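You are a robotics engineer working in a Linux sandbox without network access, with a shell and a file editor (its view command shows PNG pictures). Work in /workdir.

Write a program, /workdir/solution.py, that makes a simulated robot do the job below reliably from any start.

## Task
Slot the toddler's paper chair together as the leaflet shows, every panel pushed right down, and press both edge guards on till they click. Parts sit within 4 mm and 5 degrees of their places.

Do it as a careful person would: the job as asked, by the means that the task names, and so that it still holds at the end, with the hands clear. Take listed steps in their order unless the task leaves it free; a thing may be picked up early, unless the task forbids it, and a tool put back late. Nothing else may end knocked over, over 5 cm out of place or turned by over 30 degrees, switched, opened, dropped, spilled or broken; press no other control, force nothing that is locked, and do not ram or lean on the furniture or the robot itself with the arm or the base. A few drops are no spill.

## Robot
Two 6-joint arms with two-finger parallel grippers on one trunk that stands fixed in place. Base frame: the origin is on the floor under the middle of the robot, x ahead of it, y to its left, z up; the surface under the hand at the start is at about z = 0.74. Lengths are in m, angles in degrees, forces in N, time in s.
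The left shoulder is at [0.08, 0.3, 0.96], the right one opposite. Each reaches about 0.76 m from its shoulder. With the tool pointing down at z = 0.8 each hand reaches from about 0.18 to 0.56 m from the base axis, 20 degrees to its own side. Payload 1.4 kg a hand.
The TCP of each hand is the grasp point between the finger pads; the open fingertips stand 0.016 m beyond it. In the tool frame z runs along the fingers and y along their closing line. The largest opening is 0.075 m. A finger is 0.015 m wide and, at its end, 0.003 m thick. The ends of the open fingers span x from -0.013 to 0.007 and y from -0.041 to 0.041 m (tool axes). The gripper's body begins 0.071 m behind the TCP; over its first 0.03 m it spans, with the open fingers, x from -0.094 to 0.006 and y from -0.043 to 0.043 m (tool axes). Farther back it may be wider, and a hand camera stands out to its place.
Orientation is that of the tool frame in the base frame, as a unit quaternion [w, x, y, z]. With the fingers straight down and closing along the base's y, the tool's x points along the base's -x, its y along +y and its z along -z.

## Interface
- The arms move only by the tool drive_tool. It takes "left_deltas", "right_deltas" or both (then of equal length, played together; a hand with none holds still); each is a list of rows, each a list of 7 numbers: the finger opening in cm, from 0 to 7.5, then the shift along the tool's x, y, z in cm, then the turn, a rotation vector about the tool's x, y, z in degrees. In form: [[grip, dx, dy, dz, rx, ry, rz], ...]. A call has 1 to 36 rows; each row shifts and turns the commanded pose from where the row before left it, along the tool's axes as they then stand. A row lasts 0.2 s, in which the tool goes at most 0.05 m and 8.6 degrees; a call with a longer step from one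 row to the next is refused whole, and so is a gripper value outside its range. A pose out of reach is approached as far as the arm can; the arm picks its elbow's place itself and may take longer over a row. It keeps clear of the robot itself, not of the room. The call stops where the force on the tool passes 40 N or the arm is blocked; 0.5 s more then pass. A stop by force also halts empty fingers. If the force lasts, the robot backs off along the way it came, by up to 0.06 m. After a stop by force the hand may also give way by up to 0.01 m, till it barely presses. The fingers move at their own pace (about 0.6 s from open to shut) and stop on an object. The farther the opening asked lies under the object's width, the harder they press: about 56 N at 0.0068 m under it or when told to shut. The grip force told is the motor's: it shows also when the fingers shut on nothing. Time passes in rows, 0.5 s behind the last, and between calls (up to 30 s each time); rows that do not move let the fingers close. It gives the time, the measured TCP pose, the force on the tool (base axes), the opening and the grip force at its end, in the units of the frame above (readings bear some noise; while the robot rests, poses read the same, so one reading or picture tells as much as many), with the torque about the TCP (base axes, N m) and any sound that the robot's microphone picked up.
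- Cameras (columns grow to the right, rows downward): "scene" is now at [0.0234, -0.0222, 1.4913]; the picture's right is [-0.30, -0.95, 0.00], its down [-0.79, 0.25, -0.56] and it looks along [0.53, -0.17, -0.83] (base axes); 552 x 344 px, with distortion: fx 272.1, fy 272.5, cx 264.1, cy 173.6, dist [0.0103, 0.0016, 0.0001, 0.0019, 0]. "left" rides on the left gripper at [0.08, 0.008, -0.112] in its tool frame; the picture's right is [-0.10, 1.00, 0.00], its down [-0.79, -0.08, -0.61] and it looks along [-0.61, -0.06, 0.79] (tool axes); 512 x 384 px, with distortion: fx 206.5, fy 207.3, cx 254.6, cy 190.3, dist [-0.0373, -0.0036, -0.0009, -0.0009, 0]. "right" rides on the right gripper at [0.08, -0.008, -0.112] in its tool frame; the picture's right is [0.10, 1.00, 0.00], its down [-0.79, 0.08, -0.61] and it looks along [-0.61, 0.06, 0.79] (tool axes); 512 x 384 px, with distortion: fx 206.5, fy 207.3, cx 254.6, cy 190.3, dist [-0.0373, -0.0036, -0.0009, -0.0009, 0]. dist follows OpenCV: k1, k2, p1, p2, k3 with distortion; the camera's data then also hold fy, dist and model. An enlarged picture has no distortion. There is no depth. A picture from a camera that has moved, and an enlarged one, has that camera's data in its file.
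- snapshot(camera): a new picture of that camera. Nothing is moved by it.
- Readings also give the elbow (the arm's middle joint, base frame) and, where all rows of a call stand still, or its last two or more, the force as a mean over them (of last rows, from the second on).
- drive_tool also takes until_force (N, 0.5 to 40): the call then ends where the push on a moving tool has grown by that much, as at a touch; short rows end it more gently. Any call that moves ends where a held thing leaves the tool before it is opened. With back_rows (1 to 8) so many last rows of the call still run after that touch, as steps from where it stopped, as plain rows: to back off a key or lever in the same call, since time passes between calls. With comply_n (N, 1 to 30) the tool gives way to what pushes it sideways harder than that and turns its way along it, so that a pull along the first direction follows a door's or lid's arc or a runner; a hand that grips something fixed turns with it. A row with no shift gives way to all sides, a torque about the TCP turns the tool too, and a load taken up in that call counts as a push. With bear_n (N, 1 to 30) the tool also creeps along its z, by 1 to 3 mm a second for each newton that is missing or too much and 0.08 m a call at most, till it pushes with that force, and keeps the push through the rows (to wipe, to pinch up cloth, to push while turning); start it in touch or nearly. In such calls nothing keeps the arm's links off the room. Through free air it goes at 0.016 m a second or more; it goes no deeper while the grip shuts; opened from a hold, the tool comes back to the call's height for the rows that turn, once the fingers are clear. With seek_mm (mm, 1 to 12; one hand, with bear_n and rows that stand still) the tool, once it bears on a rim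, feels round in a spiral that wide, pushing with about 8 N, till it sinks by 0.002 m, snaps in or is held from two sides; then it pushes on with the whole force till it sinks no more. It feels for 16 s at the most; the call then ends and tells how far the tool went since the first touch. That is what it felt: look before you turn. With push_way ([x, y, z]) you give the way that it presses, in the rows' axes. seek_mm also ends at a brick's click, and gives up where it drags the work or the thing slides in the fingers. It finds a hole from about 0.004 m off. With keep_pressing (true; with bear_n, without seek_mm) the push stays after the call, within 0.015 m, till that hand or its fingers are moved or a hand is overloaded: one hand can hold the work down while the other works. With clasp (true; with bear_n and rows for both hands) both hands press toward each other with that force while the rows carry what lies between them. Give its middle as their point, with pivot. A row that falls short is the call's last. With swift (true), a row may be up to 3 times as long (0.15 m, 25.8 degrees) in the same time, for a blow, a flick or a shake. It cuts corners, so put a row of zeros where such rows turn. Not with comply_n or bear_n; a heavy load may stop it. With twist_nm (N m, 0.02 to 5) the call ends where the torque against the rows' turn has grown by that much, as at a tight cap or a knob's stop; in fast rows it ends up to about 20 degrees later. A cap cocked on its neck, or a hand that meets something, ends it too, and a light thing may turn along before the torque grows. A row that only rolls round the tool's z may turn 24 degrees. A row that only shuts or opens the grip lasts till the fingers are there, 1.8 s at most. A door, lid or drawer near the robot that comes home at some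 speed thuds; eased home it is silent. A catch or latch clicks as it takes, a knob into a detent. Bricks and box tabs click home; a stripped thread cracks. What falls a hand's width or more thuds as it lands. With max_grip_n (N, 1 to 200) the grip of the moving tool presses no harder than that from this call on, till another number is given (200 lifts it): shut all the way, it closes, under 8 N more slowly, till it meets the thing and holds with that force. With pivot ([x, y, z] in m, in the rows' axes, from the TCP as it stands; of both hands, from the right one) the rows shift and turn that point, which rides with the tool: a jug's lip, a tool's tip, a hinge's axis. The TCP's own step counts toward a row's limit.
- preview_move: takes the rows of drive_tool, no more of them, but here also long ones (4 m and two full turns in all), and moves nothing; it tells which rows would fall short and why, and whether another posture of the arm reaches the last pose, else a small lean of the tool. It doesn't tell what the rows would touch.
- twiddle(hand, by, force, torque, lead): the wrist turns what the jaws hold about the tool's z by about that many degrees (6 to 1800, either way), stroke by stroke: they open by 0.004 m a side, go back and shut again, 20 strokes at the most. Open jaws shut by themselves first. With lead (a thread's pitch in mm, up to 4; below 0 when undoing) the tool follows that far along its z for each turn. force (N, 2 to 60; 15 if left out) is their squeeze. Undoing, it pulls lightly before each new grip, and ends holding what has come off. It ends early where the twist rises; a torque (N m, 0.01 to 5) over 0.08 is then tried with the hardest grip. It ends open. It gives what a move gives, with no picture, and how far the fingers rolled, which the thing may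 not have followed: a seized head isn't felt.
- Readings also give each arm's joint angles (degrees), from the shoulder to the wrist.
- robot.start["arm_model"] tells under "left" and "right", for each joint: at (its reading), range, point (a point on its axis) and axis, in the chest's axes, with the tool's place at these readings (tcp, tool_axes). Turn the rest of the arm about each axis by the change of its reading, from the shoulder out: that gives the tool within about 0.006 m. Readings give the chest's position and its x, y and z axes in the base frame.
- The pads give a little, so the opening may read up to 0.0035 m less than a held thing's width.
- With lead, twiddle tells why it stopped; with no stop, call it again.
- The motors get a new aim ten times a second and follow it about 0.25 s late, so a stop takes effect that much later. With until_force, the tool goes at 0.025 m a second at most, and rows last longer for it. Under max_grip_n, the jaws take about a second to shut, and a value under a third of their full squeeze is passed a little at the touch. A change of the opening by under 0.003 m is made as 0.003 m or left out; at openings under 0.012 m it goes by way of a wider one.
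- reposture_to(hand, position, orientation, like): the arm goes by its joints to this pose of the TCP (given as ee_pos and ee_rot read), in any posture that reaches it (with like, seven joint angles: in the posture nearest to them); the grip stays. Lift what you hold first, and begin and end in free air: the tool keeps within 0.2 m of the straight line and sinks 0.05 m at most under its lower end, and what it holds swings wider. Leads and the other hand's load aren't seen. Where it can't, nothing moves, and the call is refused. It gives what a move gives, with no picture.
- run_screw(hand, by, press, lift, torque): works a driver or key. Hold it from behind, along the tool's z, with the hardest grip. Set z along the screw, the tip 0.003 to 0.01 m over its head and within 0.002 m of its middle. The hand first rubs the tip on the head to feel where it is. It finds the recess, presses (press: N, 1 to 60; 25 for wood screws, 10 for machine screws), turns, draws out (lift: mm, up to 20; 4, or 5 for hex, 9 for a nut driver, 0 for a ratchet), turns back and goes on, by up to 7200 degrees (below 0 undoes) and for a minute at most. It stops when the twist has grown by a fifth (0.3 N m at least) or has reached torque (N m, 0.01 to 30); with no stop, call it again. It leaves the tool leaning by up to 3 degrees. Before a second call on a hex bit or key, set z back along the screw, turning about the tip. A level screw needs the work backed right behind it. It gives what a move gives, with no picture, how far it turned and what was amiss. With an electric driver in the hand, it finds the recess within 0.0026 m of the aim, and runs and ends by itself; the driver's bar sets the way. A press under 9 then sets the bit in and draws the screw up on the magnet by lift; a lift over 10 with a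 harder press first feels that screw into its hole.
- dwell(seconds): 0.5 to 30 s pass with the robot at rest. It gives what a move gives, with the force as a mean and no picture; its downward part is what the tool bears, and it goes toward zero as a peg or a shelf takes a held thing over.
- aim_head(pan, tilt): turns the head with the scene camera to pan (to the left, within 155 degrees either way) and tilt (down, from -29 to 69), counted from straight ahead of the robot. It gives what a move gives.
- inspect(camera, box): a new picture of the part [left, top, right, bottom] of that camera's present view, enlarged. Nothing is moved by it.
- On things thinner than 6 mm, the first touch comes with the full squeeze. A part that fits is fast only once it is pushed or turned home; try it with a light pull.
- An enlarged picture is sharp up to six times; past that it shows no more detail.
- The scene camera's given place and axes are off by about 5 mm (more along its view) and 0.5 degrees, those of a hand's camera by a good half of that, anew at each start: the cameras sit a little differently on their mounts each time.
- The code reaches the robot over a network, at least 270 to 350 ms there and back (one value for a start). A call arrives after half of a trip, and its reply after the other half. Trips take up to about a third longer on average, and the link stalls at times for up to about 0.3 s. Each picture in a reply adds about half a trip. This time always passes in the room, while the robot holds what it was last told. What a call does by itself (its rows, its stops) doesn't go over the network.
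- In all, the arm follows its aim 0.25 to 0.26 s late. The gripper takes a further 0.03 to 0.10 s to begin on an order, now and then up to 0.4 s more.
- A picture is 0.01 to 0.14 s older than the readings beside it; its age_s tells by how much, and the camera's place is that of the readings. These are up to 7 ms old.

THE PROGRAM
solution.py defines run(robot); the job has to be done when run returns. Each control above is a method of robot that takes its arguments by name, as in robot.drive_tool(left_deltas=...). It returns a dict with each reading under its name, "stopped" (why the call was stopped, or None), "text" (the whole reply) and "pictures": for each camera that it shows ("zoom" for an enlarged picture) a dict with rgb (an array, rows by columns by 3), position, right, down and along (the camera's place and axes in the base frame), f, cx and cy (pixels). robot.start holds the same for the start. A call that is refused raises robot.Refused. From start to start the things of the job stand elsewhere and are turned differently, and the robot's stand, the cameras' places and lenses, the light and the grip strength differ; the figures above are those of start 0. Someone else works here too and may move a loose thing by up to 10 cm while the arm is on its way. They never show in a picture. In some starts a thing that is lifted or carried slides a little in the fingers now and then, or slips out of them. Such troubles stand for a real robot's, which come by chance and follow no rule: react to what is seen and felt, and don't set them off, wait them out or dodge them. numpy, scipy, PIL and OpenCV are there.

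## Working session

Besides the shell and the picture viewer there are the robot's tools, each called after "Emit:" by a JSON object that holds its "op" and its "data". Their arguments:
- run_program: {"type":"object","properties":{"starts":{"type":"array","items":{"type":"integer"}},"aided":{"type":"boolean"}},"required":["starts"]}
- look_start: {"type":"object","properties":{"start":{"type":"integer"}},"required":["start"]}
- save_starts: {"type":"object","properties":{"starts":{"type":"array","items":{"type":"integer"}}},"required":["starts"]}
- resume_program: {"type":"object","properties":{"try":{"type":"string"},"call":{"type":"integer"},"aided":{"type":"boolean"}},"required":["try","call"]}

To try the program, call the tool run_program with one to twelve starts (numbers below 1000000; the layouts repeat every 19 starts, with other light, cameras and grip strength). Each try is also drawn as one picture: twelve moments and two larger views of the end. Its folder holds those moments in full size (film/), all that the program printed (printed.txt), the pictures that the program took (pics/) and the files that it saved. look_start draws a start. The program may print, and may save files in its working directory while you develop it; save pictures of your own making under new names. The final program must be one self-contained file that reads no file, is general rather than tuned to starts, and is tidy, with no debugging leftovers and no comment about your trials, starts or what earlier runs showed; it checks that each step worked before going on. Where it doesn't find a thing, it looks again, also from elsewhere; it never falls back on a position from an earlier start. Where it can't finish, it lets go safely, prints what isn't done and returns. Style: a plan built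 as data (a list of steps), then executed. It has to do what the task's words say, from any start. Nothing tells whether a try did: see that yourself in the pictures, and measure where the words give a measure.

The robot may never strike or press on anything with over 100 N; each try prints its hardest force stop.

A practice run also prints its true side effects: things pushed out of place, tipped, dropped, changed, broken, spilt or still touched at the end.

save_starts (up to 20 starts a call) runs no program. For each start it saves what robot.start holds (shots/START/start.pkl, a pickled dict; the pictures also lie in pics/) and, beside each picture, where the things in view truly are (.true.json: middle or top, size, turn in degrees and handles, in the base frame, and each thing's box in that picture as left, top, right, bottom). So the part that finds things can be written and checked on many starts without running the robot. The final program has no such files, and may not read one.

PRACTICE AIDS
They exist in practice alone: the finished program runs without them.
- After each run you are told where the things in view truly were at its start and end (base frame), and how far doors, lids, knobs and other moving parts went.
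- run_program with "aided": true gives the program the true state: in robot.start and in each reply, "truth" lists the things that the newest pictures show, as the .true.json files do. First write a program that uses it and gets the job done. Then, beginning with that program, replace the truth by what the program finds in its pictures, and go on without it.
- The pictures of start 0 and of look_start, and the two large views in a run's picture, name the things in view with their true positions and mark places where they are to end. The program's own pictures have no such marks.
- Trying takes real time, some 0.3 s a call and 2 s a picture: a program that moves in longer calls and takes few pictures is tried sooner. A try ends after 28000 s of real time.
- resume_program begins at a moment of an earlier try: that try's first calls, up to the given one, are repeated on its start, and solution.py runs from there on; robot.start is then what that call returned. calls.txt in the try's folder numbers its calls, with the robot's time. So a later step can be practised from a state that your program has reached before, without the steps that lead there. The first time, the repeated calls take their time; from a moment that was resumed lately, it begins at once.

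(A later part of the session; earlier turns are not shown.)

```bash
cd /workdir; grep -n -i "snap\b\|click" solution.py; sed -n '/^def put_guard_on/,/^# -----/p' solution.py | head -90; sed -n '/^def best_frame_pose/,/^def /p' solution.py
```

```text
888:class Clicked(Exception):
889:    """A held guard has clicked on. Any further move of that hand would take the chair along."""
1263:                if hand.load.shape is GUARD and any(sound in str(reply.get("heard")) for sound in ("snap", "click")):
1265:                    raise Clicked("a guard clicked on")
2264:CLICK_FORCES = (27, 33, 36, 38)
2443:    share = hand.in_range(np.linspace(q, hand.leaning(q, -CLICK_FORCES[-1] * Z), 30)).mean()
2524:    """Sets the held guard on its post while the other hand watches, and pushes ever harder till it clicks."""
2560:    for force in CLICK_FORCES:
2562:        if force > CLICK_FORCES[0]:
2568:    raise Trouble("the guard does not click")
2571:def click_guard_on(cell, hand, guard, place):
2572:    """Presses the held guard on, and lets go as soon as it clicks. If it does not, it is lifted off again."""
2573:    with contextlib.suppress(Clicked):
2608:            click_guard_on(cell, hand, guard, rest)
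2735:MISHAPS = Trouble, Clicked, ValueError, IndexError  # the latter two come from searches that find nothing
2829:    print("The chair is slotted together and both guards have clicked on.")
def put_guard_on(cell, _, place):
    """Brings a guard to a post, by way of the seat where need be, and presses it on."""
    for _ in range(6):
        if cell.placed("guard", place):
            return
        guard, (hand, grip, rest) = choose_guard(cell, place)
        if not hand.load:
            take_guard(cell, hand, guard, grip)
        if rest[2, 3] > 0.3:
            click_guard_on(cell, hand, guard, rest)
        else:
            set_guard_down(cell, hand, guard, rest)
    raise Trouble("the guard does not get to its post")


# ---------------------------------------------------------------- pulling the frame within reach
def best_frame_pose(cell, steps):
    """The nearest pose with a free way to it at which the frame is in easy reach for all steps and well on the table.

    Returns None if that is where it stands.
    """
    home, steps, chair = cell.frame.T, list(steps), cell.group(cell.frame)
    neighbours = [b for b in cell.fixtures() if b is not TABLE and b not in chair]
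    outline = np.vstack([FOOTPRINT, FOOTPRINT + Z * 0.035, *(apply(inverse(home), b.corners()) for b in chair[1:])])

    def gap(poses):
        return clearance(carried(poses, outline), np.zeros(len(outline)), neighbours)

    moves = np.array(list(itertools.product(range(-195, 91, 15), range(-45, 46, 15), [0], [0], [0], range(-28, 29, 4))))
    ways = np.array([[moved(home, move * spread(share, share)) for move in moves] for share in (0.3, 0.65, 1)])
    overhang = cell.edge - carried(ways[-1], FOOTPRINT)[..., 0].min(1)
    overhang -= 0.02 if chair[1:] else 0.085  # the empty frame has its weight at the back
    costs = np.hypot(moves[:, 0], moves[:, 1]) / 40 + abs(moves[:, 5]) / 12 + moves.any(1) + overhang.clip(0) / 0.014
    free = np.min([gap(poses) for poses in ways], axis=0) >= min(0.014, gap(home[None])[0] - 2 * MM)
    best = -np.inf, None
    for k in sorted(np.flatnonzero(free), key=costs.item):
        merit = 10 - costs[k]
        for step in steps[:]:
            if merit <= best[0]:
                break
            cell.put(cell.frame, ways[-1, k])
            ease = step_ease(cell, step) - costs[k] + 2 * (not moves[k].any())
            if ease < merit:
                merit = ease
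                steps.sort(key=lambda other: other is not step)
        if merit > best[0]:
            best = merit, ways[-1, k] if moves[k].any() else None
    cell.put(cell.frame, home)
    return best[1]


def drag_frame(cell, goal):
```

View /workdir/runs/032_start223/film.png

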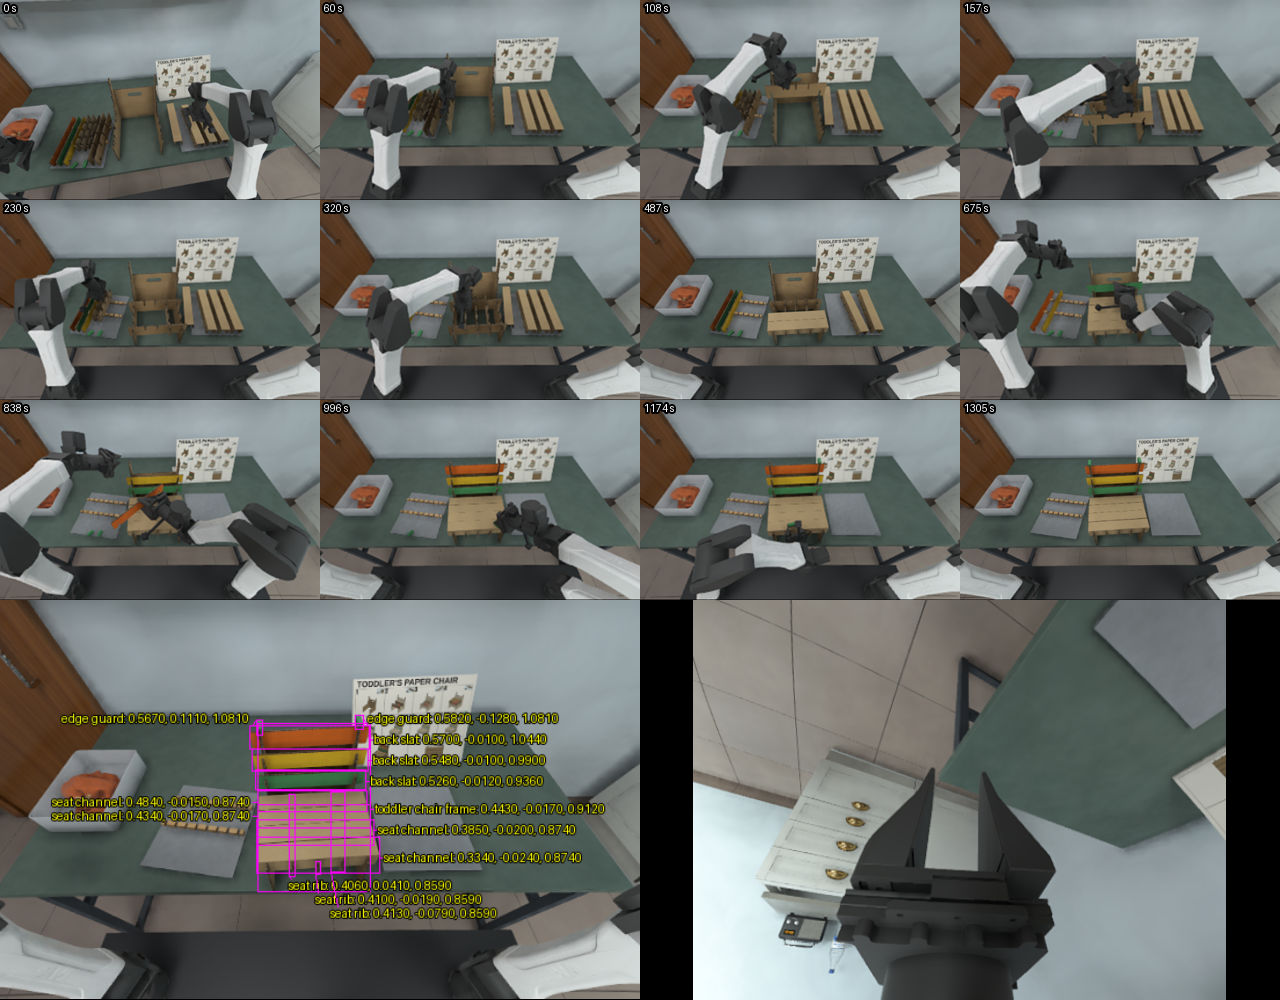

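```bash
cd /workdir; sed -n 1252,1270p solution.py; sed -n 2556,2598p solution.py; cmp solution.py runs/032_start239/solution.py && echo "identical to the tested file"
```

```text
        self.beyond, self.lost = [], []

    def call(self, control, **arguments):
        try:
            reply = getattr(self.robot, control)(**arguments)
        except self.robot.Refused as refusal:
            raise Trouble(f"{control} was refused: {refusal}") from None
        self.reading.update(reply)
        for hand in self.hands:
            if hand.load:
                hand.load.T = hand.where() @ hand.hold
                if hand.load.shape is GUARD and any(sound in str(reply.get("heard")) for sound in ("snap", "click")):
                    hand.command = hand.read() if reply["stopped"] else hand.command
                    raise Clicked("a guard clicked on")
                if hand.tells("opening") < hand.width - 3.5 * MM:
                    part, part.on, hand.load, hand.command = hand.load, None, None, hand.read()
                    raise Trouble(f"the {part.name} slipped out of the {hand.side} hand")
        return reply

        hand.take(guard, close_on(hand, guard, hand.last_grip))

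    post_watcher(cell, watcher, place[:3, 3], hand.bodies_at(above(0.06), above(0)))
    set_on()
    for force in CLICK_FORCES:
        centre()
        if force > CLICK_FORCES[0]:
            level()
            centre()
        before = hand.where()
        hand.push(force * cell.frame.T[:3, :3] @ [-0.05, -0.07 * np.sign(place[1, 3]), -1])
        hand.settle(before)
    raise Trouble("the guard does not click")


def click_guard_on(cell, hand, guard, place):
    """Presses the held guard on, and lets go as soon as it clicks. If it does not, it is lifted off again."""
    with contextlib.suppress(Clicked):
        try:
            press_guard(cell, hand, guard, place)
        except Trouble:
            hand.rise(0.03)
            raise
    hand.straight(holding(cell, hand, place))
    hand.settle(holding(cell, hand, place), 2.5 * MM)
    let_go(hand, cell.frame, 0.02)
    guard.T = cell.frame.T @ place
    hand.rise(0.035)


def choose_guard(cell, place):
    """The guard in a hand, or else the nearest one that can be brought to a post; and its next move."""
    if cell.holder():
        return cell.holder().load, plan_guard_move(cell, cell.holder().load, place)
    for hand in cell.hands:
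        hand.park()
    cell.find_furniture()
    for guard in sorted(find_guards(cell), key=lambda guard: np.linalg.norm((guard.T - cell.frame.T @ place)[1:3, 3])):
        with contextlib.suppress(Trouble):
            return guard, plan_guard_move(cell, guard, place)
    raise Trouble("no guard can be brought to its post")


identical to the tested file
```

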